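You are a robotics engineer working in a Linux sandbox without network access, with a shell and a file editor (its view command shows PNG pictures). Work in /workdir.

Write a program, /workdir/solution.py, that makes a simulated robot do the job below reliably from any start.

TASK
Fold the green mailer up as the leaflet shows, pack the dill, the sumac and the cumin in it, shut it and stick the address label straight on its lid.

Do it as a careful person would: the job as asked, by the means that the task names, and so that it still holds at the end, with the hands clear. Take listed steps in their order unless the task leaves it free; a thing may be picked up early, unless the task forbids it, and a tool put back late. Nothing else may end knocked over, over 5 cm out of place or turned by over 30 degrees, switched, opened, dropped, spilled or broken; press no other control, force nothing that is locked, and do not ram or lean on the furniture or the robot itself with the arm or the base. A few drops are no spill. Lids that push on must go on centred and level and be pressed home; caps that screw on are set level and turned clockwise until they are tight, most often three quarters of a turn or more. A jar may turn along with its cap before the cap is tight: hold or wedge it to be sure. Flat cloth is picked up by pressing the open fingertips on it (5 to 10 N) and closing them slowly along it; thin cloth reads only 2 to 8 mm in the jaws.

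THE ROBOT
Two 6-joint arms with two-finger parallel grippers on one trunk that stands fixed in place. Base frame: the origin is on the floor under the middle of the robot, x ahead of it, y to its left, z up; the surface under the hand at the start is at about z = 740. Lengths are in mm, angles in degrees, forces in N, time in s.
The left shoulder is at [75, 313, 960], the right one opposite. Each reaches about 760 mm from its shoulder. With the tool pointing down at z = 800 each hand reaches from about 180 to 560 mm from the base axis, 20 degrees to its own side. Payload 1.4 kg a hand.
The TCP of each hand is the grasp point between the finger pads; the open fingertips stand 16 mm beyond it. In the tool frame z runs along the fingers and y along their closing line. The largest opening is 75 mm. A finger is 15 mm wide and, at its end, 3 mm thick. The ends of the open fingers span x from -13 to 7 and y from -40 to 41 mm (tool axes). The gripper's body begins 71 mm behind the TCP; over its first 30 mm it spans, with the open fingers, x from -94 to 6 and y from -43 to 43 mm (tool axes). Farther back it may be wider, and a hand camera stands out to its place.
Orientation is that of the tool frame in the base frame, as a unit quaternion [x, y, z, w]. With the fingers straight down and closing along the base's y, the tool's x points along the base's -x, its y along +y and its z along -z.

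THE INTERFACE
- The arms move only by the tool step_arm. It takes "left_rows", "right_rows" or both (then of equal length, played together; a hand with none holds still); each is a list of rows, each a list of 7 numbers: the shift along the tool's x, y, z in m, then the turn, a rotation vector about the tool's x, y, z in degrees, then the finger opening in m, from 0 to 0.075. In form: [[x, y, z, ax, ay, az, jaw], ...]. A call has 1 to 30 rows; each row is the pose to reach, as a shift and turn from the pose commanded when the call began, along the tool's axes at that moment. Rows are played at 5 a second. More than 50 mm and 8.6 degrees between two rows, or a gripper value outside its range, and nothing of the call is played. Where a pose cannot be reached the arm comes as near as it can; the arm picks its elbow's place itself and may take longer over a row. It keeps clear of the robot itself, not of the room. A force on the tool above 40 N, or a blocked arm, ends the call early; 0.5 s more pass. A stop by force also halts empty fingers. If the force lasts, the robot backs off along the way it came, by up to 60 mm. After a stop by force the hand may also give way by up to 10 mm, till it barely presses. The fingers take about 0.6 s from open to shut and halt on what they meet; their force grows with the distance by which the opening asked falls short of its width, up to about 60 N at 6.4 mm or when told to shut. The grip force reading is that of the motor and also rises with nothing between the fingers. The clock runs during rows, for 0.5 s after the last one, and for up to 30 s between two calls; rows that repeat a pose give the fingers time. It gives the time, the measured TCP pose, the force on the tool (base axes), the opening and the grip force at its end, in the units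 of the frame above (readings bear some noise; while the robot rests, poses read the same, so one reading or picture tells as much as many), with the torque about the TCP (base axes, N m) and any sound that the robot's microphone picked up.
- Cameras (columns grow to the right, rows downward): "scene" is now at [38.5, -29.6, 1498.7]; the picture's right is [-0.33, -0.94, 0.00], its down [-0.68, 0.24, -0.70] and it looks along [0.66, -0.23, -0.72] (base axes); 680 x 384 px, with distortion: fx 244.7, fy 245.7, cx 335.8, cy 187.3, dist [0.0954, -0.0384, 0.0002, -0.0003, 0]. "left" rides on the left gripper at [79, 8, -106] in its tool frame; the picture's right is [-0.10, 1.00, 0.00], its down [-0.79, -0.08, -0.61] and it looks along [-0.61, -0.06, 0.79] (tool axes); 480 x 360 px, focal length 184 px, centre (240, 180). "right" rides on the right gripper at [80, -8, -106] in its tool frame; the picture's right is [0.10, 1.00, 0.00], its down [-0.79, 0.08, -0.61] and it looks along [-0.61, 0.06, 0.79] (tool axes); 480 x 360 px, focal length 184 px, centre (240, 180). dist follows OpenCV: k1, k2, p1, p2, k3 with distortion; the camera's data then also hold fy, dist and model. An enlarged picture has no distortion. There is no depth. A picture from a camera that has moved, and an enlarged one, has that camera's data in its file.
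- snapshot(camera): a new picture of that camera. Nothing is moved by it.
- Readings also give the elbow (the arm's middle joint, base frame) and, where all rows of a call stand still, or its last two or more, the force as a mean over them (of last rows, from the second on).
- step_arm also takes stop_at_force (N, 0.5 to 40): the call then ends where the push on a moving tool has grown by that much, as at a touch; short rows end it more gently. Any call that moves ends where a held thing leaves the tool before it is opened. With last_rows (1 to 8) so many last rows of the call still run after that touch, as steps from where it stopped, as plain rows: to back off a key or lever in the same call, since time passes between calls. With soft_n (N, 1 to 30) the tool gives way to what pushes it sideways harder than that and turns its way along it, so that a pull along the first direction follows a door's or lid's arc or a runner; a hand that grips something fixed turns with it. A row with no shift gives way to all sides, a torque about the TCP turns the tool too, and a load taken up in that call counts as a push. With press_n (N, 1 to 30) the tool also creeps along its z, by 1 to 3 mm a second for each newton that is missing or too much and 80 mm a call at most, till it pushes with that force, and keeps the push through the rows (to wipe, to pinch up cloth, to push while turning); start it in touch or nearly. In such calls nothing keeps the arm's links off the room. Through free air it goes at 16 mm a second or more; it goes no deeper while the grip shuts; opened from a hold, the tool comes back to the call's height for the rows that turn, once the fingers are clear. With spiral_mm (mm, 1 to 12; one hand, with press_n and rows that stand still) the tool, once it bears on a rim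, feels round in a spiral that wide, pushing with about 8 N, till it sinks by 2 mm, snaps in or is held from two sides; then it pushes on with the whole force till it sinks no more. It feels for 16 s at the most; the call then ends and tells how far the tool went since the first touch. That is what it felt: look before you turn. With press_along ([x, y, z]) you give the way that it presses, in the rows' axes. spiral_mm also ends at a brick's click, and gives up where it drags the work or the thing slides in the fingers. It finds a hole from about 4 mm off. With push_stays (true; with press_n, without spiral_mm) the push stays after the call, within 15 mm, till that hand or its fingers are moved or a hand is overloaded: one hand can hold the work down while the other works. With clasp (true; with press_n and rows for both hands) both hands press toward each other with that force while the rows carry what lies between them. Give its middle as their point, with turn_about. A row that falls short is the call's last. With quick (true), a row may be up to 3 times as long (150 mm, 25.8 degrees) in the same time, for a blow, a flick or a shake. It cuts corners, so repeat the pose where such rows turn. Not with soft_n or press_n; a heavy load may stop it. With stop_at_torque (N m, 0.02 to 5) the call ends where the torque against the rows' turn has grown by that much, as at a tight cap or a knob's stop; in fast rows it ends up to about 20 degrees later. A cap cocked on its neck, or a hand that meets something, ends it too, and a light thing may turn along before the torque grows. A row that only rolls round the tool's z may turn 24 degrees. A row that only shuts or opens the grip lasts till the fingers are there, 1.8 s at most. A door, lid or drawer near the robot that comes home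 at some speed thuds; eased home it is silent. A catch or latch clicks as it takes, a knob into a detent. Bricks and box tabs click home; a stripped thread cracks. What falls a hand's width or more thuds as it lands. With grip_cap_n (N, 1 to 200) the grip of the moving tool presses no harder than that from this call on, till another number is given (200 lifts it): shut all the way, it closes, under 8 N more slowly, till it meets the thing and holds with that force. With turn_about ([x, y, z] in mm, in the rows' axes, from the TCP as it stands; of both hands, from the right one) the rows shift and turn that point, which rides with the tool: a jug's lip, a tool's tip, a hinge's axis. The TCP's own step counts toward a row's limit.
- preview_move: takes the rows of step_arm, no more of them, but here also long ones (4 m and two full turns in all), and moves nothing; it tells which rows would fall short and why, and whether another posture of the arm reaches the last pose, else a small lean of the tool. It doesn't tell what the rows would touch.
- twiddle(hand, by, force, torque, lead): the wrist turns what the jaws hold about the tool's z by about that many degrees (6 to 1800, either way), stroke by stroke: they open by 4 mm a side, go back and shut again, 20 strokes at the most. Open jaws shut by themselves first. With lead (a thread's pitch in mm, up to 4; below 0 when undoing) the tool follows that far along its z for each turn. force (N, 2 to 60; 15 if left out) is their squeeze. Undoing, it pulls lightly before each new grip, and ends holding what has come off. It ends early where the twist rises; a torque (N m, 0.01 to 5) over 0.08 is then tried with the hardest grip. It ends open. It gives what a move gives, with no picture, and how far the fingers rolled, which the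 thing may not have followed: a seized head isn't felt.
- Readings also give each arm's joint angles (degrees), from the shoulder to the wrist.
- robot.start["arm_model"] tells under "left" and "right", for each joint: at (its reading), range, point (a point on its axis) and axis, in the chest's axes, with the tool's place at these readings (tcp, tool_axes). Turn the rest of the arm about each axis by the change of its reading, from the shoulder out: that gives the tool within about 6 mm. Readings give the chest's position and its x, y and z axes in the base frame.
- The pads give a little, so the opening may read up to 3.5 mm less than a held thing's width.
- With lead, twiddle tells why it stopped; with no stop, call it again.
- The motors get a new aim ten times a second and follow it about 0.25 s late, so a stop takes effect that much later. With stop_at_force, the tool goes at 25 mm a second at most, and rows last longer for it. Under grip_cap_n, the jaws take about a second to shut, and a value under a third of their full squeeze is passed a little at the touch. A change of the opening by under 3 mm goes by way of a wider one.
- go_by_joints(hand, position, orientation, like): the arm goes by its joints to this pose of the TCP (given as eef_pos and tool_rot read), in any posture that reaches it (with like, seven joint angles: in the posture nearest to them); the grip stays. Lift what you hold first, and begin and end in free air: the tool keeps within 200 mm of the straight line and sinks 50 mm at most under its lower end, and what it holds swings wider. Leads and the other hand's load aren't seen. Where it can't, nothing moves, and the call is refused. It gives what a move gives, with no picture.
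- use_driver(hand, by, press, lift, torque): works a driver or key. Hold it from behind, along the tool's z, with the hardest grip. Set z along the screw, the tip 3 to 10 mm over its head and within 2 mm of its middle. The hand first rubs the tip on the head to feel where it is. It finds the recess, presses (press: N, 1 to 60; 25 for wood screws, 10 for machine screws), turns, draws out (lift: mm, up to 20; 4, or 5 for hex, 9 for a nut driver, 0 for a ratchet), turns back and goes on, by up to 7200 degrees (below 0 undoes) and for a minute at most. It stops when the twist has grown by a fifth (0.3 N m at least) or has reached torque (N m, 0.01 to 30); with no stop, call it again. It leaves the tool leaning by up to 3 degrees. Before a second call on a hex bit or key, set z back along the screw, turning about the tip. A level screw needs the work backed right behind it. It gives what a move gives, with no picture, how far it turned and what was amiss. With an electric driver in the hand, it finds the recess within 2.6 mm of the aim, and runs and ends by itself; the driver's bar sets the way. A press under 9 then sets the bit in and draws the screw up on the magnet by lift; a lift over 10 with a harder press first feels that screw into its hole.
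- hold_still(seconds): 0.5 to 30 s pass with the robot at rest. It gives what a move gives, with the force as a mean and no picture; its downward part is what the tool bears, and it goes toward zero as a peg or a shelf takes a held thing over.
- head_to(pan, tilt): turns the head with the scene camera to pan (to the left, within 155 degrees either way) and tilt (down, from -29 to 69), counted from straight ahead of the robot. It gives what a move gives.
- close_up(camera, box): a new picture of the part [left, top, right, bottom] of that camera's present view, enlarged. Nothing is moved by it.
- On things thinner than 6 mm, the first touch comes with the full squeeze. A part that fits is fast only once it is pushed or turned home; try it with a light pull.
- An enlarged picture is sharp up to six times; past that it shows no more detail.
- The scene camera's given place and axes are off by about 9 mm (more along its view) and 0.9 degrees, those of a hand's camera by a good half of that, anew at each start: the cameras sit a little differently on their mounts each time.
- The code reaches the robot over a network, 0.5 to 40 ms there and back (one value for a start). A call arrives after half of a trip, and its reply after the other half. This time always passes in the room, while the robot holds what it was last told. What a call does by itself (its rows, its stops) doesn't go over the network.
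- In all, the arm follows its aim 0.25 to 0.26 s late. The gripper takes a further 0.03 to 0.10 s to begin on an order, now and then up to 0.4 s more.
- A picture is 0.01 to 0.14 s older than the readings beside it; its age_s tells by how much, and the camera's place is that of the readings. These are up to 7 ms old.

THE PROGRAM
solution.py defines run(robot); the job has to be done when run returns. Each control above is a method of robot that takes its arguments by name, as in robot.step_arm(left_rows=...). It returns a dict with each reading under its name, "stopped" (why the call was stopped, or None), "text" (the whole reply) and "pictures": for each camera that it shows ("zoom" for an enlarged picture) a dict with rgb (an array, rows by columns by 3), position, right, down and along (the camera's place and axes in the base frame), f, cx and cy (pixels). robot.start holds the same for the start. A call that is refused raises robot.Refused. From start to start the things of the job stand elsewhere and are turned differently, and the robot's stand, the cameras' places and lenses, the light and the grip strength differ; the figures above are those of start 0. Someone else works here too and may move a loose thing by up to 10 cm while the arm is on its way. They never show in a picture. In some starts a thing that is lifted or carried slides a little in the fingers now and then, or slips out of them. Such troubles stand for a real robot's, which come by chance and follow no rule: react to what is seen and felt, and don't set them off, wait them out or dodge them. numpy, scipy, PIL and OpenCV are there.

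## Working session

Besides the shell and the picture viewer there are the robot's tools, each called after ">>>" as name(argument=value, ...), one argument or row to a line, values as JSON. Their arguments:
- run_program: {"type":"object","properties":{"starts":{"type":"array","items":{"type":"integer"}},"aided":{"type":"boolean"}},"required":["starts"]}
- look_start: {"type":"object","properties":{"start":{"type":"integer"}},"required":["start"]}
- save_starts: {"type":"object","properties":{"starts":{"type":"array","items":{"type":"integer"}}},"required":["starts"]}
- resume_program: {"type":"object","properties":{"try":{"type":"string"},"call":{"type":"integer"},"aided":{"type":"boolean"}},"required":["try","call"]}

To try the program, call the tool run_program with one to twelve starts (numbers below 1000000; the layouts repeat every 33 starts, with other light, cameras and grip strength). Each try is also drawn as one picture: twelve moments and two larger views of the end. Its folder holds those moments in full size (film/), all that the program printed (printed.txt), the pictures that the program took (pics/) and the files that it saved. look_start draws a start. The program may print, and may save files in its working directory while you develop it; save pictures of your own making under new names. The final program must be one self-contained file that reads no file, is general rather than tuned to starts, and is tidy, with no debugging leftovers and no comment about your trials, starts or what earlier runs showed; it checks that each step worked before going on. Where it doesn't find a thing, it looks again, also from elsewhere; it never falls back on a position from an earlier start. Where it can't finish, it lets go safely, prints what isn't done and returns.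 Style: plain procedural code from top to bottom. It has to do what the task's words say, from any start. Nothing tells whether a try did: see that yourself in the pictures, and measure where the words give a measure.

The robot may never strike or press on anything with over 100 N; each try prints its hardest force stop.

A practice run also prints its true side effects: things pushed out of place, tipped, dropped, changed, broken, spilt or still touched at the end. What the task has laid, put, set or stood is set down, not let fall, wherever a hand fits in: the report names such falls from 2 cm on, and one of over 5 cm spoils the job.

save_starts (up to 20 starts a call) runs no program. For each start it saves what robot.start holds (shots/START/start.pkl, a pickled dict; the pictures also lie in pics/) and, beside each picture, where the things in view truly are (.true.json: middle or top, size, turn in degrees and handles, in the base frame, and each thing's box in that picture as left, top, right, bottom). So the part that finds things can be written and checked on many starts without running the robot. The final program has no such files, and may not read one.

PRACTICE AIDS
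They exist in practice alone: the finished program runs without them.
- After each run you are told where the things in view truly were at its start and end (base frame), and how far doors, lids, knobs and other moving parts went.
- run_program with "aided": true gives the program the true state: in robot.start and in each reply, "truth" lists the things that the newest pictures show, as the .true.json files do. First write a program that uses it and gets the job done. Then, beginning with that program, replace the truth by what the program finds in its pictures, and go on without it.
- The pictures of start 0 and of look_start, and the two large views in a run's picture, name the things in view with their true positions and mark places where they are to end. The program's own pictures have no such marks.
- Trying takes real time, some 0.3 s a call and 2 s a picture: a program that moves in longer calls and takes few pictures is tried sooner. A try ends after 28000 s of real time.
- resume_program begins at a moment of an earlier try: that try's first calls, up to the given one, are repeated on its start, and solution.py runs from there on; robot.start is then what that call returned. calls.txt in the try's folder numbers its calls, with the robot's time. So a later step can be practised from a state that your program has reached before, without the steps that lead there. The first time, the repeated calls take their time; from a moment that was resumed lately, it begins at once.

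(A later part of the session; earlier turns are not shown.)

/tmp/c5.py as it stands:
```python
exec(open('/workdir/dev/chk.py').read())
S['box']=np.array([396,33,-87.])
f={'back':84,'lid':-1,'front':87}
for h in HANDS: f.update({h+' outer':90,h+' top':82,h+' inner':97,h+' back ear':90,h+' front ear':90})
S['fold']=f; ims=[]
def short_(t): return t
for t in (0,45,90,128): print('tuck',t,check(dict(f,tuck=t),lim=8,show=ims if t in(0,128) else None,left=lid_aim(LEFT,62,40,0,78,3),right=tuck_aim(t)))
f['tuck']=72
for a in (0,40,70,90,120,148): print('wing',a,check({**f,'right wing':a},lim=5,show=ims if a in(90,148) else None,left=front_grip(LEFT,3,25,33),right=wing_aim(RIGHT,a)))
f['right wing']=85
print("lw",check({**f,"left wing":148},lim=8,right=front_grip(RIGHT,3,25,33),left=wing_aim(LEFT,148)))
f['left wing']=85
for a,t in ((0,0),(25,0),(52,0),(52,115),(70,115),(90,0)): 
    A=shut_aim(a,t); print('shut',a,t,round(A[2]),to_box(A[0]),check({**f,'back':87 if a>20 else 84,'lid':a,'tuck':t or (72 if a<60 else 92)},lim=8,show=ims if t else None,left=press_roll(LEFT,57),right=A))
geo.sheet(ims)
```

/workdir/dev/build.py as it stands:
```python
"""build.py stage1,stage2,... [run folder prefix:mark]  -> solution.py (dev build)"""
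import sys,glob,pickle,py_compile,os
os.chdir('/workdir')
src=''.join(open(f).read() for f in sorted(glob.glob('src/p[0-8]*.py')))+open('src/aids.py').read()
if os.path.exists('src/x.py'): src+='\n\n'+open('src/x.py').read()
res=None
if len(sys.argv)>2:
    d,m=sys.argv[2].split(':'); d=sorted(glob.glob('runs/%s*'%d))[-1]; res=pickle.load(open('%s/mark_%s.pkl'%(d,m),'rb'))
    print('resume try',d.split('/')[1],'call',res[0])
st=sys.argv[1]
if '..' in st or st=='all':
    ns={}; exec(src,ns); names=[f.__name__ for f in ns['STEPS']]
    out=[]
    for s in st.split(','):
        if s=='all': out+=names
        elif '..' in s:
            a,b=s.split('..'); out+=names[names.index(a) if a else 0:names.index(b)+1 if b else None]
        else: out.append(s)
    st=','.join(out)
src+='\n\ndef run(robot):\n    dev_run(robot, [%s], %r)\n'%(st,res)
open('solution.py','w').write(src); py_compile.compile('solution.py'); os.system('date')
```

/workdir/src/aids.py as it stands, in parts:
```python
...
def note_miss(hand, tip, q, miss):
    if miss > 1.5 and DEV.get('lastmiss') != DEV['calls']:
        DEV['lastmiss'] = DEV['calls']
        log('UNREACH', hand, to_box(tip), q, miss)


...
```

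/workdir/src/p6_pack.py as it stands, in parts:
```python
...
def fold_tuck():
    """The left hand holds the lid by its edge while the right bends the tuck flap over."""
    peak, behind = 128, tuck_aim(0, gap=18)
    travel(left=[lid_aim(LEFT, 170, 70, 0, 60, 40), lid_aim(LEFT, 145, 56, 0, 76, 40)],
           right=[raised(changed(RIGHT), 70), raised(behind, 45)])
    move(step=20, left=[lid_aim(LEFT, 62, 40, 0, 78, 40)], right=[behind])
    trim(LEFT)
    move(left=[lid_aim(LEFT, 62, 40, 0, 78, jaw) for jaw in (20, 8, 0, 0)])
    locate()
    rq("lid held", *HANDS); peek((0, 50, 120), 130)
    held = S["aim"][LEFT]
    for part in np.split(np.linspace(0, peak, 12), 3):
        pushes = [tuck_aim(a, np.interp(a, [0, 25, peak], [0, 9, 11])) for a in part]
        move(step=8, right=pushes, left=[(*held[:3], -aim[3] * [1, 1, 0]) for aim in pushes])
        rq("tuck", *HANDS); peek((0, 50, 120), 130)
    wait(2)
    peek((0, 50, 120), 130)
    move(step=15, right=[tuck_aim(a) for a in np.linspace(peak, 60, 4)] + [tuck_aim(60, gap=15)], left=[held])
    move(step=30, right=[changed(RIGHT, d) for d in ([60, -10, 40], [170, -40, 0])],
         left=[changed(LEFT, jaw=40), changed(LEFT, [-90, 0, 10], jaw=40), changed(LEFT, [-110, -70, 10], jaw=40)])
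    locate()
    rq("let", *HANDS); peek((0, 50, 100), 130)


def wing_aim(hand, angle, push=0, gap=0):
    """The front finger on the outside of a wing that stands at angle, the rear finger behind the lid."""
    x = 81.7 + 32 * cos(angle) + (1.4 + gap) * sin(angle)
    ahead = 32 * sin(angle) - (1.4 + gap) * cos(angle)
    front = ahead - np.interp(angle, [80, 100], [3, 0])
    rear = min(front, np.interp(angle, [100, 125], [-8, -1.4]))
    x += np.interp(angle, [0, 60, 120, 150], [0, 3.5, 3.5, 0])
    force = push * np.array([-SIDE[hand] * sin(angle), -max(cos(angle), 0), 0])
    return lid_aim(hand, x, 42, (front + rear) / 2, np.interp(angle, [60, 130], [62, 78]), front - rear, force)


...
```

```bash
cd /workdir && sed -i 's/lid_aim(LEFT, 62, 40, 0, 78,/lid_aim(LEFT, 64, 35, 0, 68,/g; s/lid_aim(LEFT, 145, 56, 0, 76, 40)/lid_aim(LEFT, 145, 56, 0, 66, 40)/; s/lid_aim(hand, x, 42, (front + rear) \/ 2, np.interp(angle, \[60, 130\], \[62, 78\]),/lid_aim(hand, x, np.interp(angle, [60, 130], [44, 35]), (front + rear) \/ 2, np.interp(angle, [60, 130], [60, 69]),/; s/81.7 + 32 \* cos/81.7 + 31 * cos/; s/ahead = 32 \* sin/ahead = 31 * sin/' src/p6_pack.py && sed -i 's/lid_aim(LEFT,62,40,0,78,3)/lid_aim(LEFT,64,35,0,68,3)/' /tmp/c5.py && python3 /tmp/c5.py | cut -c1-170 | head -11; sed -i "s/    if miss > 1.5 and DEV.get('lastmiss') != DEV\['calls'\]:/    if miss > 12 or miss > 1.5 and DEV.get('lastmiss') != DEV['calls']:/" src/aids.py; python3 dev/build.py all; python3 dev/mock2.py 27 | grep -v 'wrist wrist' | sed -n '/pack/,$p'
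```

```text
tuck 0 Rtipp-tuck -1, Lfinm-lid 0, Lfinm-lwg 0, Ltipm-lid 0, Ltipm-lwg 0, Rfinp-tuck 4, Lfinm-tuck 6
tuck 45 Rtipp-tuck 0, Lfinm-lid 0, Lfinm-lwg 0, Ltipm-lid 0, Ltipm-lwg 0, Lfinm-tuck 5
tuck 90 Rtipp-tuck -0, Lfinm-lid 0, Lfinm-lwg 0, Ltipm-lid 0, Ltipm-lwg 0, Lfinm-tuck 5
tuck 128 Rtipm-tuck -0, Lfinm-lid 0, Lfinm-lwg 0, Ltipm-lid 0, Ltipm-lwg 0, Lfinm-tuck 2, Ltipm-tuck 7
wing 0 Rtipp-rwg -2, Ltipm-fw -2, Lfinm-fw 0, Rfinp-rwg 4
wing 40 Ltipm-fw -2, Rtipp-rwg -1, Lfinm-fw 0
wing 70 Ltipm-fw -2, Rtipp-rwg 0, Lfinm-fw 0
wing 90 Ltipm-fw -2, Lfinm-fw 0, Rtipp-rwg 0
wing 120 Ltipm-fw -2, Lfinm-fw 0, Rtipp-rwg 1, Rtipm-lid 1, Rfinm-lid 2, Rfinm-rwg 3
wing 148 Ltipm-fw -2, Rtipp-rwg -1, Rfinm-lid -0, Rtipm-lid -0, Lfinm-fw 0, Rfinm-rwg 0, Rfinm-tuck 1
lw Rtipp-fw -2, Ltipm-lwg -1, Lfinp-lid -0, Ltipp-lid -0, Lfinp-lwg 0, Rfinp-fw 0, Lfinp-tuck 1
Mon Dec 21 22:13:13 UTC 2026
  -- pack 154 370
calls 154 clock 370
UNREACH right [-20.   84.2 219.3] [ 33.3  63.6  15.   86.   52.7 -50.4] 17.4
TROUBLE a pose is out of the right arm's reach
```

```bash
cd /workdir; ls src dev; wc -l src/*.py; cat src/p1_arm.py
```

```text
dev:
a1.py
a2.py
a3.py
a4.py
b.sh
build.py
cal.py
calc.py
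chk.py
ctl.py
ctl2.py
e1.py
e10.py
e11.py
e12.py
e13.py
e2.py
e3.py
e4.py
e5.py
e6.py
e7.py
e8.py
e9.py
fit0.py
geo.py
kin.py
l.sh
last.sh
layouts.pkl
lib0.py
mock.py
mock2.py
mockx.py
mont.py
off.py
t1.py
viz.py

src:
aids.py
p1_arm.py
p2_see.py
p3_box.py
p4_ready.py
p5_fold.py
p6_pack.py
  174 src/aids.py
  285 src/p1_arm.py
  257 src/p2_see.py
   26 src/p3_box.py
   88 src/p4_ready.py
  369 src/p5_fold.py
  198 src/p6_pack.py
 1397 total
"""Folds the green mailer, packs the three tins, shuts it and labels it.

Lengths are in mm, angles in degrees, forces in N. The box frame has its origin under the middle of
the mailer's base, X along the front wall to the robot's right, Y toward the lid and Z up.
"""
import re

import cv2
import numpy as np
from scipy.optimize import least_squares
from scipy.spatial.transform import Rotation

LEFT, RIGHT = HANDS = ("left", "right")
TABLE = 740.0
UP = np.array([0.0, 0.0, 1.0])
JOINTS = [0, 1, 3, 4, 5, 6]
TIP = 16.0
GIVE = np.array([0.16, 0.15, 0.12, 0.8, 3.0, 3.8])  # degrees a joint yields for each N m
STICK = np.array([0.1, 0.25, 0.14, 1.3, 0.6, 0.5])  # degrees a moving joint trails by friction
S = {"carrying": False}  # what is known of the robot and the things


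class Trouble(Exception):
    """A step of the job did not work."""


# ---------------------------------------------------------------- geometry

def sin(a):
    return np.sin(np.radians(a))


def cos(a):
    return np.cos(np.radians(a))


def unit(v):
    return np.asarray(v, float) / np.linalg.norm(v)


def wrap(a):
    return (a + 180) % 360 - 180


def cross(a, b):
    return np.array([a[1] * b[2] - a[2] * b[1], a[2] * b[0] - a[0] * b[2], a[0] * b[1] - a[1] * b[0]])


def turn(x, y, z):
    """The rotation matrix of a rotation vector."""
    return cv2.Rodrigues(np.radians([x, y, z]))[0]


def turn_of(R):
    return np.degrees(Rotation.from_matrix(R).as_rotvec())


def frame(place):
    """Origin and axes of a thing that lies on the table at (x, y, yaw)."""
    return np.array([place[0], place[1], TABLE]), turn(0, 0, place[2])


def to_world(P, place=None):
    o, R = frame(S["box"] if place is None else place)
    return o + np.asarray(P, float) @ R.T


def to_box(P, place=None):
    o, R = frame(S["box"] if place is None else place)
    return (np.asarray(P, float) - o) @ R


# ---------------------------------------------------------------- the arms

def arm_model(start, hand):
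    m = start["arm_model"][hand]
    C, o = np.array(start["chest axes"], float).T, np.array(start["chest position"], float)
    axes = Rotation.from_matrix(C @ np.array(m["tool_axes"]).T).as_matrix()
    return dict(at=np.array(m["at"])[JOINTS], range=np.array(m["range"])[JOINTS],
                point=np.array(m["point"])[JOINTS] @ C.T + o,
                axis=np.array([unit(a) for a in np.array(m["axis"])[JOINTS]]) @ C.T,
                tcp=C @ np.array(m["tcp"]) + o, axes=axes)


def chain(hand, q):
    """TCP, tool axes, joint points and joint axes as the motors tell them."""
    m = S["model"][hand]
    R, t, points, axes = np.eye(3), np.zeros(3), [], []
    for p, a, angle in zip(m["point"], m["axis"], q - m["at"]):
        points.append(R @ p + t)
        axes.append(R @ a)
        Q = turn(*(a * angle))
        t, R = t + R @ (p - Q @ p), R @ Q
    return R @ m["tcp"] + t, R @ m["axes"], np.array(points), np.array(axes)


def true_chain(hand, q, cal=None):
    """The same, corrected for joint offsets, sag and the place of the arm's foot."""
    cal = S["cal"][hand] if cal is None else cal
    p, R, points, axes = chain(hand, q)
    masses = np.array([(points[2] + points[3]) / 2, (points[3] + points[4]) / 2, points[5], p + R @ [-38, 0, -95]])
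    weights = np.array([0.98, 0.47, 0.4, 0.7]) * 9.81e-3
    q = q + cal[:6]
    for k, usual in enumerate((4.8, 0.3, 0.0)):
        lever = weights[k:] @ (masses[k:] - points[k + 2])
        q[k + 2] += cal[18 + k] * (lever[0] * axes[k + 2][1] - lever[1] * axes[k + 2][0] - usual)
    p, R, points, axes = chain(hand, q)
    G, foot = turn(*cal[9:12]), points[0]
    return foot + G @ (p - foot) + cal[6:9], G @ R, (points - foot) @ G.T + foot + cal[6:9], axes @ G.T


def solve(hand, tip, R, q):
    """Joint angles that bring the point between the fingertips to tip, and what is left of the error."""
    low, high = S["model"][hand]["range"].T + [[2], [-2]]
    low[2] = 15
    for _ in range(50):
        p, Q, points, axes = true_chain(hand, q)
        p = p + TIP * Q[:, 2]
        error = np.r_[tip - p, 150 * np.radians(turn_of(R @ Q.T))]
        if np.linalg.norm(error) < 0.1:
            break
        J = np.vstack([np.cross(axes, p - points).T, 150 * axes.T])
        d = np.degrees(np.linalg.solve(J.T @ J + 25 * np.eye(6), J.T @ error))
        q = np.clip(q + d * min(1, 15 / (np.abs(d).max() + 1e-9)), low, high)
    return q, np.linalg.norm(error)


def joints(hand):
    return np.array(S["reply"][hand + "_joint angles"], float)[JOINTS]


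def reading(hand):
    reply = S["reply"]
    return np.array(reply[hand + "_eef_pos"], float), Rotation.from_quat(reply[hand + "_tool_rot"]).as_matrix()


def where(hand):
    """The point between the fingertips and the tool axes, as they truly are."""
    q = joints(hand)
    p, R = true_chain(hand, q)[:2]
    return p + TIP * R[:, 2] + reading(hand)[0] - chain(hand, q)[0], R


def opening(hand):
    return S["reply"][hand + "_opening"]


def force(hand):
    return np.array(S["reply"][hand + "_wrist_force"], float)


def take_over(hand, jaw):
    """Goes on from the measured pose, as the robot does after a stop."""
    S["sent"][hand] = reading(hand)
    S["aim"][hand] = (*where(hand), jaw, np.zeros(3))
    S["q"][hand] = joints(hand)
    S["lead"][hand] = np.zeros(6)
    S["bias"][hand] = np.zeros(3)


def grip_axes(camera, lean_x=0, lean_y=0):
    """Tool axes in the box frame: the camera's side lies at that azimuth, the hand's top leans toward X and Y."""
    x = np.array([cos(camera), sin(camera), 0])
    return turn(-lean_y, lean_x, 0) @ np.column_stack([x, cross(-UP, x), -UP])


def pose(P, Q, jaw, push=(0, 0, 0), place=None):
    """An aim for a hand, given in the box frame: fingertips at P, axes Q, and the force it is to exert."""
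    o, R = frame(S["box"] if place is None else place)
    return o + R @ np.asarray(P, float), R @ Q, jaw, R @ np.asarray(push, float)


def changed(hand, shift=(0, 0, 0), jaw=None, push=None):
    """The hand's present aim, shifted along the box axes or with another opening or push."""
    tip, R, old_jaw, old_push = S["aim"][hand]
    B = frame(S["box"])[1]
    return (tip + B @ np.asarray(shift, float), R, old_jaw if jaw is None else jaw,
            old_push if push is None else B @ np.asarray(push, float))


def between(a, b, t):
    R = a[1] @ turn(*(turn_of(a[1].T @ b[1]) * t))
    return a[0] + (b[0] - a[0]) * t, R, a[2] + (b[2] - a[2]) * t, a[3] + (b[3] - a[3]) * t


def rows_needed(a, b, step):
    angle = np.linalg.norm(turn_of(a[1].T @ b[1]))
    return int(np.ceil(max(0.5, np.linalg.norm(b[0] - a[0]) / step, angle / 6, np.linalg.norm(b[3] - a[3]) / 5)))


def command(hand, aim):
    """The pose to send so that the soft, sticky arm comes to this aim."""
    tip, R, _, push = aim
    q, miss = solve(hand, tip + S["bias"][hand], R, S["q"][hand])
    note_miss(hand, tip, q, miss)
    if miss > 12:
        raise Trouble(f"a pose is out of the {hand} arm's reach")
    _, _, points, axes = true_chain(hand, q)
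    S["lead"][hand] = np.clip(S["lead"][hand] + np.clip(2 * (q - S["q"][hand]), -1.2, 1.2), -STICK, STICK)
    S["q"][hand] = q
    return chain(hand, q + S["lead"][hand] + GIVE * (np.cross(axes, tip - points) @ push) / 1000)[:2]


def send(plan, hands, options):
    """Sends the first rows of a plan in one call. Gives the rows that are left."""
    first, sent = plan[0], S["sent"]
    n = 1 + int(max(max(np.linalg.norm(first[hand][0] - sent[hand][0]) / 49,
                        np.linalg.norm(turn_of(sent[hand][1].T @ first[hand][1])) / 8.5) for hand in hands))
    plan = [{hand: between((*sent[hand], first[hand][2], 0), first[hand], (i + 1) / n) for hand in hands}
            for i in range(n)] + plan[1:]
    call = {}
    for hand in hands:
        p0, R0 = sent[hand]
        call[hand + "_rows"] = [[*(R0.T @ (p - p0) / 1000), *turn_of(R0.T @ R), float(np.clip(jaw, 0, 75)) / 1000]
                                for p, R, jaw, _ in (row[hand] for row in plan[:30])]
        sent[hand] = plan[:30][-1][hand][:2]
    reply = S["reply"] = S["robot"].step_arm(**call, **options)
    note_reply(reply)
    if not reply["stopped"] and "out of reach" not in reply["text"]:
        return plan[30:]
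    slipped = re.search(r"row (\d+).*held thing left", reply["stopped"] or "")
    for hand in hands:
        sent[hand] = reading(hand)
    if slipped and not S["carrying"]:
        return plan[int(slipped[1]):] or plan[-1:]
    for hand in hands:
        take_over(hand, plan[:30][-1][hand][2])
    raise Trouble("a move was stopped")


def move(step=35, **options):
    """Takes the hands through lists of aims (left=, right=) together."""
    paths = {hand: options.pop(hand) for hand in HANDS if hand in options}
    now, plan = {hand: S["aim"][hand] for hand in paths}, []
    last = {hand: (*S["sent"][hand], now[hand][2], 0) for hand in paths}
    for k in range(max(len(path) for path in paths.values())):
        goal = {hand: path[min(k, len(path) - 1)] for hand, path in paths.items()}
        n = max(rows_needed(now[hand], goal[hand], step) for hand in paths)
        for i in range(n):
            aims = {hand: between(now[hand], goal[hand], (i + 1) / n) for hand in paths}
            row = {hand: (*command(hand, aim), aim[2], 0) for hand, aim in aims.items()}
            parts = 1 + int(max(max(np.linalg.norm(row[hand][0] - last[hand][0]) / 49,
                                    np.linalg.norm(turn_of(last[hand][1].T @ row[hand][1])) / 8.5) for hand in paths))
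            plan += [{hand: between(last[hand], row[hand], (j + 1) / parts) for hand in paths} for j in range(parts)]
            last = row
        now = goal
    for hand in paths:
        jaw = S["aim"][hand][2]
        for row in plan[:-1]:
            jaw = row[hand][2] if abs(row[hand][2] - jaw) > 3.1 else jaw
            row[hand] = (*row[hand][:2], jaw, 0)
    while plan:
        plan = send(plan, list(paths), options)
    S["aim"].update(now)


def trim(hand, within=1.2):
    """Corrects what a hand in free air is still off its aim."""
    for _ in range(3):
        error = S["aim"][hand][0] - where(hand)[0]
        if np.abs(error).max() < within:
            break
        S["bias"][hand] = np.clip(S["bias"][hand] + 0.8 * error, -12, 12)
        move(**{hand: [S["aim"][hand]]})


def press_on(hand, limit):
    """Adds to a loaded hand's push, up to limit, what it takes to bring it the rest of the way to its aim."""
    tip, R, jaw, push = S["aim"][hand]
    _, _, points, axes = true_chain(hand, S["q"][hand])
    J = np.cross(axes, tip - points)
    give = J.T @ (np.radians(GIVE)[:, None] * J) / 1000 + 0.8 * np.eye(3)
    push = push + np.linalg.solve(give, tip - where(hand)[0])
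    move(**{hand: [(tip, R, jaw, push * min(1, limit / np.linalg.norm(push)))]})


def travel(**paths):
    """A move through free air."""
    for hand in paths:
        S["bias"][hand] = np.zeros(3)
    return move(step=45, **paths)


def wait(seconds):
    S["reply"] = S["robot"].hold_still(seconds=seconds)
```

```bash
cd /workdir; cat src/p3_box.py src/p6_pack.py src/aids.py
```

```text
# ---------------------------------------------------------------- the mailer's panels

# For each panel: the panel that it hangs on, a point of the crease in the flat blank, and the crease's direction.
CREASES = {"front": ("base", (0, -46.5), (-1, 0, 0)), "back": ("base", (0, 46.5), (1, 0, 0)),
           "lid": ("back", (0, 99), (1, 0, 0)), "tuck": ("lid", (0, 188), (1, 0, 0))}
for _hand, _side in ((LEFT, -1), (RIGHT, 1)):
    for _name, _parent, _x in (("front ear", "front", 89.5), ("back ear", "back", 89.5), ("outer", "base", 93),
                               ("top", _hand + " outer", 145.7), ("inner", _hand + " top", 152.8), ("wing", "lid", 81.7)):
        CREASES[_hand + " " + _name] = (_parent, (_side * _x, 0), (0, -_side, 0))


def panel(fold, name):
    """Shift and turn that take a panel from the flat blank to where these crease angles put it."""
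    if name == "base":
        return np.zeros(3), np.eye(3)
    parent, (x, y), axis = CREASES[name]
    p, R = panel(fold, parent)
    Q, o = turn(*np.multiply(axis, fold.get(name, 0))), np.array([x, y, CARD / 2])
    return p + R @ (o - Q @ o), R @ Q


def on(fold, name, P):
    p, R = panel(fold, name)
    return p + np.asarray(P, float) @ R.T


# ---------------------------------------------------------------- packing

TINS = ("dill", "sumac", "cumin")
BOARD = 8.0


def reach(hand, aim):
    """Joint angles for an aim, or None if the arm can't get there."""
    d = aim[0] - S["model"][hand]["point"][0]
    for roll in (0, -80, 80):
        q, miss = solve(hand, aim[0], aim[1], np.array([np.degrees(np.arctan2(d[1], d[0])), 40, 90, 45, 90, roll]))
        if miss < 1:
            return q
    return None


def tin_aim(place, lean, floor, jaw, lift=0):
    """The left hand on a tin that stands at place on a floor of that height. It leans the way that place is turned."""
    return pose([-(lean - 20) / 6, 0, floor + 5 + (lean - 20) / 12 + lift], grip_axes(0, lean), jaw, place=place)


def tin_approach(P, others):
    """The most upright way to take the tin at P: its place turned to the hand's side, and the hand's lean."""
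    shoulder = S["model"][LEFT]["point"][0]
    toward = np.degrees(np.arctan2(shoulder[1] - P[1], shoulder[0] - P[0]))
    for lean in range(20, 51, 5):
        for swing in (-30, -15, 0, 15):
            place = [P[0], P[1], toward + swing]
            aim = tin_aim(place, lean, P[2] - TABLE, 64)
            camera = aim[0] + aim[1] @ [88, 0, -134]
            q = reach(LEFT, aim)
            if q is not None and q[2] > 40 and all(np.linalg.norm(camera - other) > 62 for other in others):
                return place, lean
    raise Trouble("a tin is out of reach")


def pack_tin(name, slot):
    tins = find_tins()
    P = tins.pop(name)
    place, lean = tin_approach(P, tins.values())
    floor = P[2] - TABLE
    travel(left=[tin_aim(place, lean, floor, 66, lift) for lift in (90, 32)])
    trim(LEFT)
    move(step=12, left=[tin_aim(place, lean, floor, 66)])
    move(left=[tin_aim(place, lean, floor, jaw) for jaw in (50, 38, 36, 36)])
    rq("tin", LEFT)
    S["carrying"] = True
    goal = [*to_world([slot, 0, 0])[:2], S["box"][2] + 180]
    ways = [[*to_world([x, y, 0])[:2], goal[2]] for x, y in ((-170, -45), (slot, -22))]
    move(step=30, left=[tin_aim(place, lean, floor, 36, 40)] + [tin_aim(way, lean, CARD, 36, 72) for way in ways]
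         + [tin_aim(goal, lean, CARD, 36, 60)])
    trim(LEFT)
    move(step=14, left=[tin_aim(goal, lean, CARD, 36, 8)])
    move(step=3, left=[tin_aim(goal, lean, CARD, 36)])
    rq("set", LEFT)
    S["carrying"] = False
    move(left=[tin_aim(goal, lean, CARD, jaw) for jaw in (45, 52, 52)])
    move(step=30, left=[tin_aim(goal, lean, CARD, 52, 60), tin_aim(ways[1], lean, CARD, 52, 72), tin_aim(ways[0], lean, CARD, 60, 90)])
    locate()
    peek()


def pack():
    tins = find_tins()
    leans = {name: tin_approach(tins[name], [])[1] for name in TINS}
    slots = dict(zip(sorted(TINS[::-1], key=leans.get), (-48, 0, 48)))
    log(leans, slots)
    for name in TINS:
        pack_tin(name, slots[name])
    log({k: to_box(v) for k, v in find_tins().items()})


# ---------------------------------------------------------------- shutting

def lid_aim(hand, x, h, ahead, lean, jaw, push=(0, 0, 0)):
    """A hand from the side with its fingers flat to the lid, h above the lid's crease and ahead of its plane."""
    R = panel(S["fold"], "lid")[1] @ turn(-90, 0, 0)
    P = on(S["fold"], "lid", [SIDE[hand] * x, 99 + h, CARD / 2 + ahead])
    return pose(P, R @ own_axes(hand, 0, lean), jaw, push)


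def tuck_aim(angle, push=0, gap=0):
    fold = dict(S["fold"], tuck=angle)
    Q = own_axes(RIGHT, 0, 40, np.interp(angle, [0, 60], [8, -8]))
    return touching(on(fold, "tuck", [-20, 222, -gap]), panel(fold, "tuck")[1][:, 2], Q, push)


def fold_tuck():
    """The left hand holds the lid by its edge while the right bends the tuck flap over."""
    peak, behind = 128, tuck_aim(0, gap=18)
    travel(left=[lid_aim(LEFT, 170, 70, 0, 60, 40), lid_aim(LEFT, 145, 56, 0, 66, 40)],
           right=[raised(changed(RIGHT), 70), raised(behind, 45)])
    move(step=20, left=[lid_aim(LEFT, 64, 35, 0, 68, 40)], right=[behind])
    trim(LEFT)
    move(left=[lid_aim(LEFT, 64, 35, 0, 68, jaw) for jaw in (20, 8, 0, 0)])
    locate()
    rq("lid held", *HANDS); peek((0, 50, 120), 130)
    held = S["aim"][LEFT]
    for part in np.split(np.linspace(0, peak, 12), 3):
        pushes = [tuck_aim(a, np.interp(a, [0, 25, peak], [0, 9, 11])) for a in part]
        move(step=8, right=pushes, left=[(*held[:3], -aim[3] * [1, 1, 0]) for aim in pushes])
        rq("tuck", *HANDS); peek((0, 50, 120), 130)
    wait(2)
    peek((0, 50, 120), 130)
    move(step=15, right=[tuck_aim(a) for a in np.linspace(peak, 60, 4)] + [tuck_aim(60, gap=15)], left=[held])
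    move(step=30, right=[changed(RIGHT, d) for d in ([60, -10, 40], [170, -40, 0])],
         left=[changed(LEFT, jaw=40), changed(LEFT, [-90, 0, 10], jaw=40), changed(LEFT, [-110, -70, 10], jaw=40)])
    locate()
    rq("let", *HANDS); peek((0, 50, 100), 130)


def wing_aim(hand, angle, push=0, gap=0):
    """The front finger on the outside of a wing that stands at angle, the rear finger behind the lid."""
    x = 81.7 + 31 * cos(angle) + (1.4 + gap) * sin(angle)
    ahead = 31 * sin(angle) - (1.4 + gap) * cos(angle)
    front = ahead - np.interp(angle, [80, 100], [3, 0])
    rear = min(front, np.interp(angle, [100, 125], [-8, -1.4]))
    x += np.interp(angle, [0, 60, 120, 150], [0, 3.5, 3.5, 0])
    force = push * np.array([-SIDE[hand] * sin(angle), -max(cos(angle), 0), 0])
    return lid_aim(hand, x, np.interp(angle, [60, 130], [44, 35]), (front + rear) / 2, np.interp(angle, [60, 130], [60, 69]), front - rear, force)


def fold_wing(hand):
    holder, peak = other(hand), 148
    hold_front(holder, 25, 33)
    behind = wing_aim(hand, 0, gap=14)
    out = to_world([SIDE[hand] * 45, 0, 0]) - to_world([0, 0, 0])
    travel(**{hand: [lid_aim(hand, 175, 60, 60, 55, 0), (behind[0] + out, *behind[1:]), behind]})
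    trim(hand)
    rq("behind", *HANDS)
    for part in np.split(np.linspace(0, peak, 12), 4):
        move(step=8, **{hand: [wing_aim(hand, a, np.interp(a, [0, 20, 100, 140], [0, 5, 6, 2])) for a in part]})
        rq("wing", *HANDS); peek((SIDE[hand] * 60, 40, 100), 90)
    wait(3)
    peek((SIDE[hand] * 60, 40, 100), 90)
    move(step=20, **{hand: [wing_aim(hand, a) for a in (120, 95, 75)]})
    move(step=30, **{hand: [changed(hand, [SIDE[hand] * x, y, 0]) for x, y in ((60, 0), (80, -70))]})
    let_go(holder)
    locate()
    rq("let", *HANDS); peek((0, 50, 100), 130)


def right_wing():
    fold_wing(RIGHT)


def left_wing():
    fold_wing(LEFT)


def shut_aim(angle, tuck, load=0, gap=0):
    """The right hand's rear finger on the lid, which stands at angle, and its front finger on the tuck flap."""
    fold = {"back": max(S["fold"]["back"], min(87, 80 + angle / 3)), "lid": angle, "tuck": tuck or 0}
    Q = own_axes(RIGHT, 0, 20, -np.interp(angle, [0, 20, 45], [-8, 5, 15]))
    rear, back = on(fold, "lid", [0, 99 + 60, -gap]), Q[:, 1] * np.sign(Q[1, 1])
    jaw = 73
    if tuck:
        root, way = on(fold, "tuck", [0, 188, 0]), panel(fold, "tuck")[1][:, 1]
        jaw = (rear - root - way * ((rear - root) @ Q[:, 2]) / (way @ Q[:, 2])) @ back
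    return pose(rear - back * jaw / 2, Q, jaw, load * panel(fold, "lid")[1][:, 2])


def press_roll(hand, z=56, push=0):
    return fingertip([SIDE[hand] * 90.5, 10, z], own_axes(hand, -90, 40, -20), -push * UP)


def shut():
    """The left hand holds the mailer down while the right lowers the lid and steers the tuck flap in."""
    start = S["fold"]["lid"]
    travel(left=[raised(changed(LEFT), 0), press_roll(LEFT, 66)],
           right=[(lambda a: (a[0] + [0, -110, 60], *a[1:]))(shut_aim(start, 0, gap=8)), raised(shut_aim(start, 0, gap=8), 60)])
    trim(LEFT)
    move(step=4, left=[press_roll(LEFT), press_roll(LEFT, push=18)])
    move(step=15, right=[shut_aim(start, 0, gap=8)])
    locate()
    rq("ready", *HANDS); peek((0, 20, 80), 130)
    for part in np.split(np.linspace(start, 52, 8), 2):
        move(step=8, right=[shut_aim(a, 0, np.interp(a, [start, start + 15], [0, 6])) for a in part])
        rq("lid", *HANDS); peek((0, 0, 70), 110)
    move(right=[shut_aim(52, t, 6) for t in (70, 85, 100, 115, 115)])
    rq("tucked", *HANDS); peek((0, 0, 70), 110)
    move(step=4, right=[shut_aim(a, 115, 6) for a in (58, 64, 70)])
    rq("in", *HANDS); peek((0, 0, 70), 110)
    move(step=5, right=[shut_aim(a, 0, 6) for a in (70, 70, 78, 86, 92)])
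    wait(2)
    rq("home", *HANDS); peek((0, 0, 70), 110)
    move(step=20, right=[changed(RIGHT, d, push=(0, 0, 0)) for d in ([0, 0, 50], [170, -30, 90])])
    rq("off", *HANDS); peek((0, 0, 70), 110)
    move(step=20, left=[press_roll(LEFT), changed(LEFT, [-30, 0, 40], push=(0, 0, 0)), changed(LEFT, [-110, -20, 70], push=(0, 0, 0))])
    locate()
    rq("free", *HANDS); peek((0, 0, 60), 110); log(true_angles())


STEPS = [wake_up, survey, calibrate_arms, square_blank, raise_lid, move_back, raise_front, crease_front, crease_back,
         left_ears, right_ears, hold_ears, roll_left, change_hands, roll_right, free_box,
         pack, fold_tuck, right_wing, left_wing, shut]


# ---------------------------------------------------------------- practice aids (not in the final program)
import pickle, base64, zlib, builtins, time as _time
np.set_printoptions(precision=1, suppress=True, linewidth=220)
DEV = dict(calls=0, truth={}, t0=_time.process_time())


def log(*a):
    with open('log.txt', 'a') as f:
        builtins.print(*[round(float(x), 1) if isinstance(x, (float, np.floating)) else x for x in a], file=f)


class Counted:
    def __init__(self, robot):
        self.r = robot; self.start = robot.start; self.Refused = robot.Refused
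        self.keep(robot.start)

    def keep(self, reply):
        t = reply.get('truth')
        if t:
            t = t['things'] if isinstance(t, dict) else t
            DEV['fresh'] = {x['name'] for x in t}
            DEV['truth'].update({x['name']: x for x in t})

    def __getattr__(self, name):
        def call(**k):
            try:
                reply = getattr(self.r, name)(**k)
            except self.Refused as e:
                log('REFUSED', name, str(e)[:200]); raise
            DEV['calls'] += 1
            self.keep(reply)
            for line in reply.get('text', '').split('\n'):
                if name in ('step_arm', 'hold_still') and line and not line.startswith(('clock', 'left_', 'right_', 'chest', 'head', 'left joints', 'right joints', 'stops so far', 'truth')):
                    log('  #%d TEXT' % DEV['calls'], line[:200])
            return reply
        return call


def note_miss(hand, tip, q, miss):
    if miss > 12 or miss > 1.5 and DEV.get('lastmiss') != DEV['calls']:
        DEV['lastmiss'] = DEV['calls']
        log('UNREACH', hand, to_box(tip), q, miss)


def note_reply(reply):
    if reply['stopped']:
        log('  #%d STOPPED' % DEV['calls'], reply['stopped'])


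def note_picture(reply):
    pass


def short(name):
    n = name.replace('green mailer ', '')
    return {'lid': 'lid', 'tuck flap': 'tuck', 'left lid wing': 'lwg', 'right lid wing': 'rwg'}.get(n) or ''.join(w[0] for w in n.split())


def true_angles():
    return {short(k): v['now'] for k, v in DEV['truth'].items() if 'now' in v}


def true_box():
    m = DEV['truth'].get('green mailer')
    return m and np.array([*m['centre'][:2], m['yaw']])


def fmt(v, d=0):
    return '[' + ' '.join('%g' % (round(float(x), d) + 0) for x in v) + ']'


def angs(tag=''):
    m = DEV['truth'].get('green mailer')
    if not m or 'dev_frame' not in S:
        return
    off = true_place() - S['box']; last = DEV.setdefault('last', {}); out = []
    for k, v in true_angles().items():
        if abs(v - last.get(k, 0)) > 1.4:
            last[k] = v; out.append('%s=%.0f' % (k, v))
    off = np.r_[turn(0, 0, -S['box'][2])[:2, :2] @ off[:2], off[2]]
    if np.abs(true_place() - last.get('box', 0)).max() > 2.5:
        last['box'] = true_place(); out.append('box' + fmt(true_place()))
    if np.abs(off).max() > 1.6: out.append('off' + fmt(off))
    if m['tilt'] > 1 or m['centre'][2] > 742.5: out.append('z%g tilt%g' % (m['centre'][2] - 741, m['tilt']))
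    if out: log('    ', tag, *out)


def rq(tag, *hands):
    B = frame(S['box'])[1]; out = []
    for h in hands:
        tip, R = where(h); aim = S['aim'][h]; rot = B.T @ turn_of(R @ aim[1].T)
        out += [h[0].upper() + fmt(to_box(tip)), 'e' + fmt(B.T @ (tip - aim[0])), 'F' + fmt(B.T @ force(h))]
        if np.abs(rot).max() > 2: out.append('r' + fmt(rot))
        if opening(h) > 0.5: out.append('op%.1f g%.0f' % (opening(h), S['reply'][h + '_grip_force']))
    log('#%d t%.0f' % (DEV['calls'], S['reply']['clock']), tag, *out)
    angs()


def see(*names):
    """Small zooms that make the truth of these panels fresh."""
    mid = {'front': (0, -72), 'back': (0, 72), 'lid': (0, 143), 'tuck': (0, 210), 'front ear': (108, -72), 'back ear': (108, 72), 'wing': (100, 145), 'outer': (120, 0), 'top': (149, 0), 'inner': (178, 0)}
    for n in names:
        x, y = mid[n.replace('left ', '').replace('right ', '')]
        scene_zoom(to_world(on(S['fold'], n, [-x if 'left' in n else x, y, 0])), 65)
    locate(); angs()


def peek(P=(0, 20, 40), radius=110):
    scene_zoom(to_world(P), radius); angs()


def hpeek(hand):
    S['robot'].snapshot(camera=hand)


def mark(name):
    state = {k: v for k, v in S.items() if k != 'robot'}
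    if 'wide' in state: state['wide'] = dict(state['wide'], rgb=np.zeros_like(state['wide']['rgb']))
    state['reply'] = {k: v for k, v in state['reply'].items() if k not in ('pictures', 'truth', 'text')}
    pickle.dump((DEV['calls'], base64.b64encode(zlib.compress(pickle.dumps((state, DEV['truth'])))).decode()), open('mark_%s.pkl' % name, 'wb'))
    log('=== MARK', name, DEV['calls'], 't%.0f' % S['reply']['clock'])


def dev_run(robot, stages, resume=None):
    if resume:
        DEV['calls'] = resume[0]
        state, DEV['truth'] = pickle.loads(zlib.decompress(base64.b64decode(resume[1])))
        DEV['fresh'] = set()
        S.update(state)
    S['robot'] = Counted(robot)
    try:
        for stage in stages:
            stage()
            mark(stage.__name__)
    except Trouble as t:
        log('TROUBLE', t); angs(); peek()
    except Exception:
        import traceback; log(traceback.format_exc()[-900:])


def note_frame():
    t = true_box()
    if t is not None:
        S['dev_frame'] = (t, S['box'].copy())
    log('frame', S['box'], 'true', t, 'head', S['head'], 'edge', S['edge'][0], S['edge'][1] * 57)


def mine(P):
    t, m = S['dev_frame']
    return to_world(to_box(P, t), m)


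def true_place():
    t = true_box()
    return np.r_[mine([t[0], t[1], TABLE])[:2], t[2] - S['dev_frame'][0][2] + S['dev_frame'][1][2]]


LONG = {'fw': 'front', 'bw': 'back', 'lid': 'lid', 'tuck': 'tuck'}
for _h in HANDS:
    for _a, _b in (('fe', 'front ear'), ('be', 'back ear'), ('ow', 'outer'), ('wt', 'top'), ('iw', 'inner'), ('wg', 'wing')):
        LONG[_h[0] + _a] = _h + ' ' + _b


def locate():
    if 'dev_frame' in S:
        S['box'] = true_place()
        S['fold'].update({LONG[k]: v for k, v in true_angles().items()})


def find_tins():
    if 'wide' in S and 'dev_frame' in S: scene_view()
    return {n: mine(np.array(DEV['truth'][n]['centre']) - [0, 0, 11]) for n in TINS}
```

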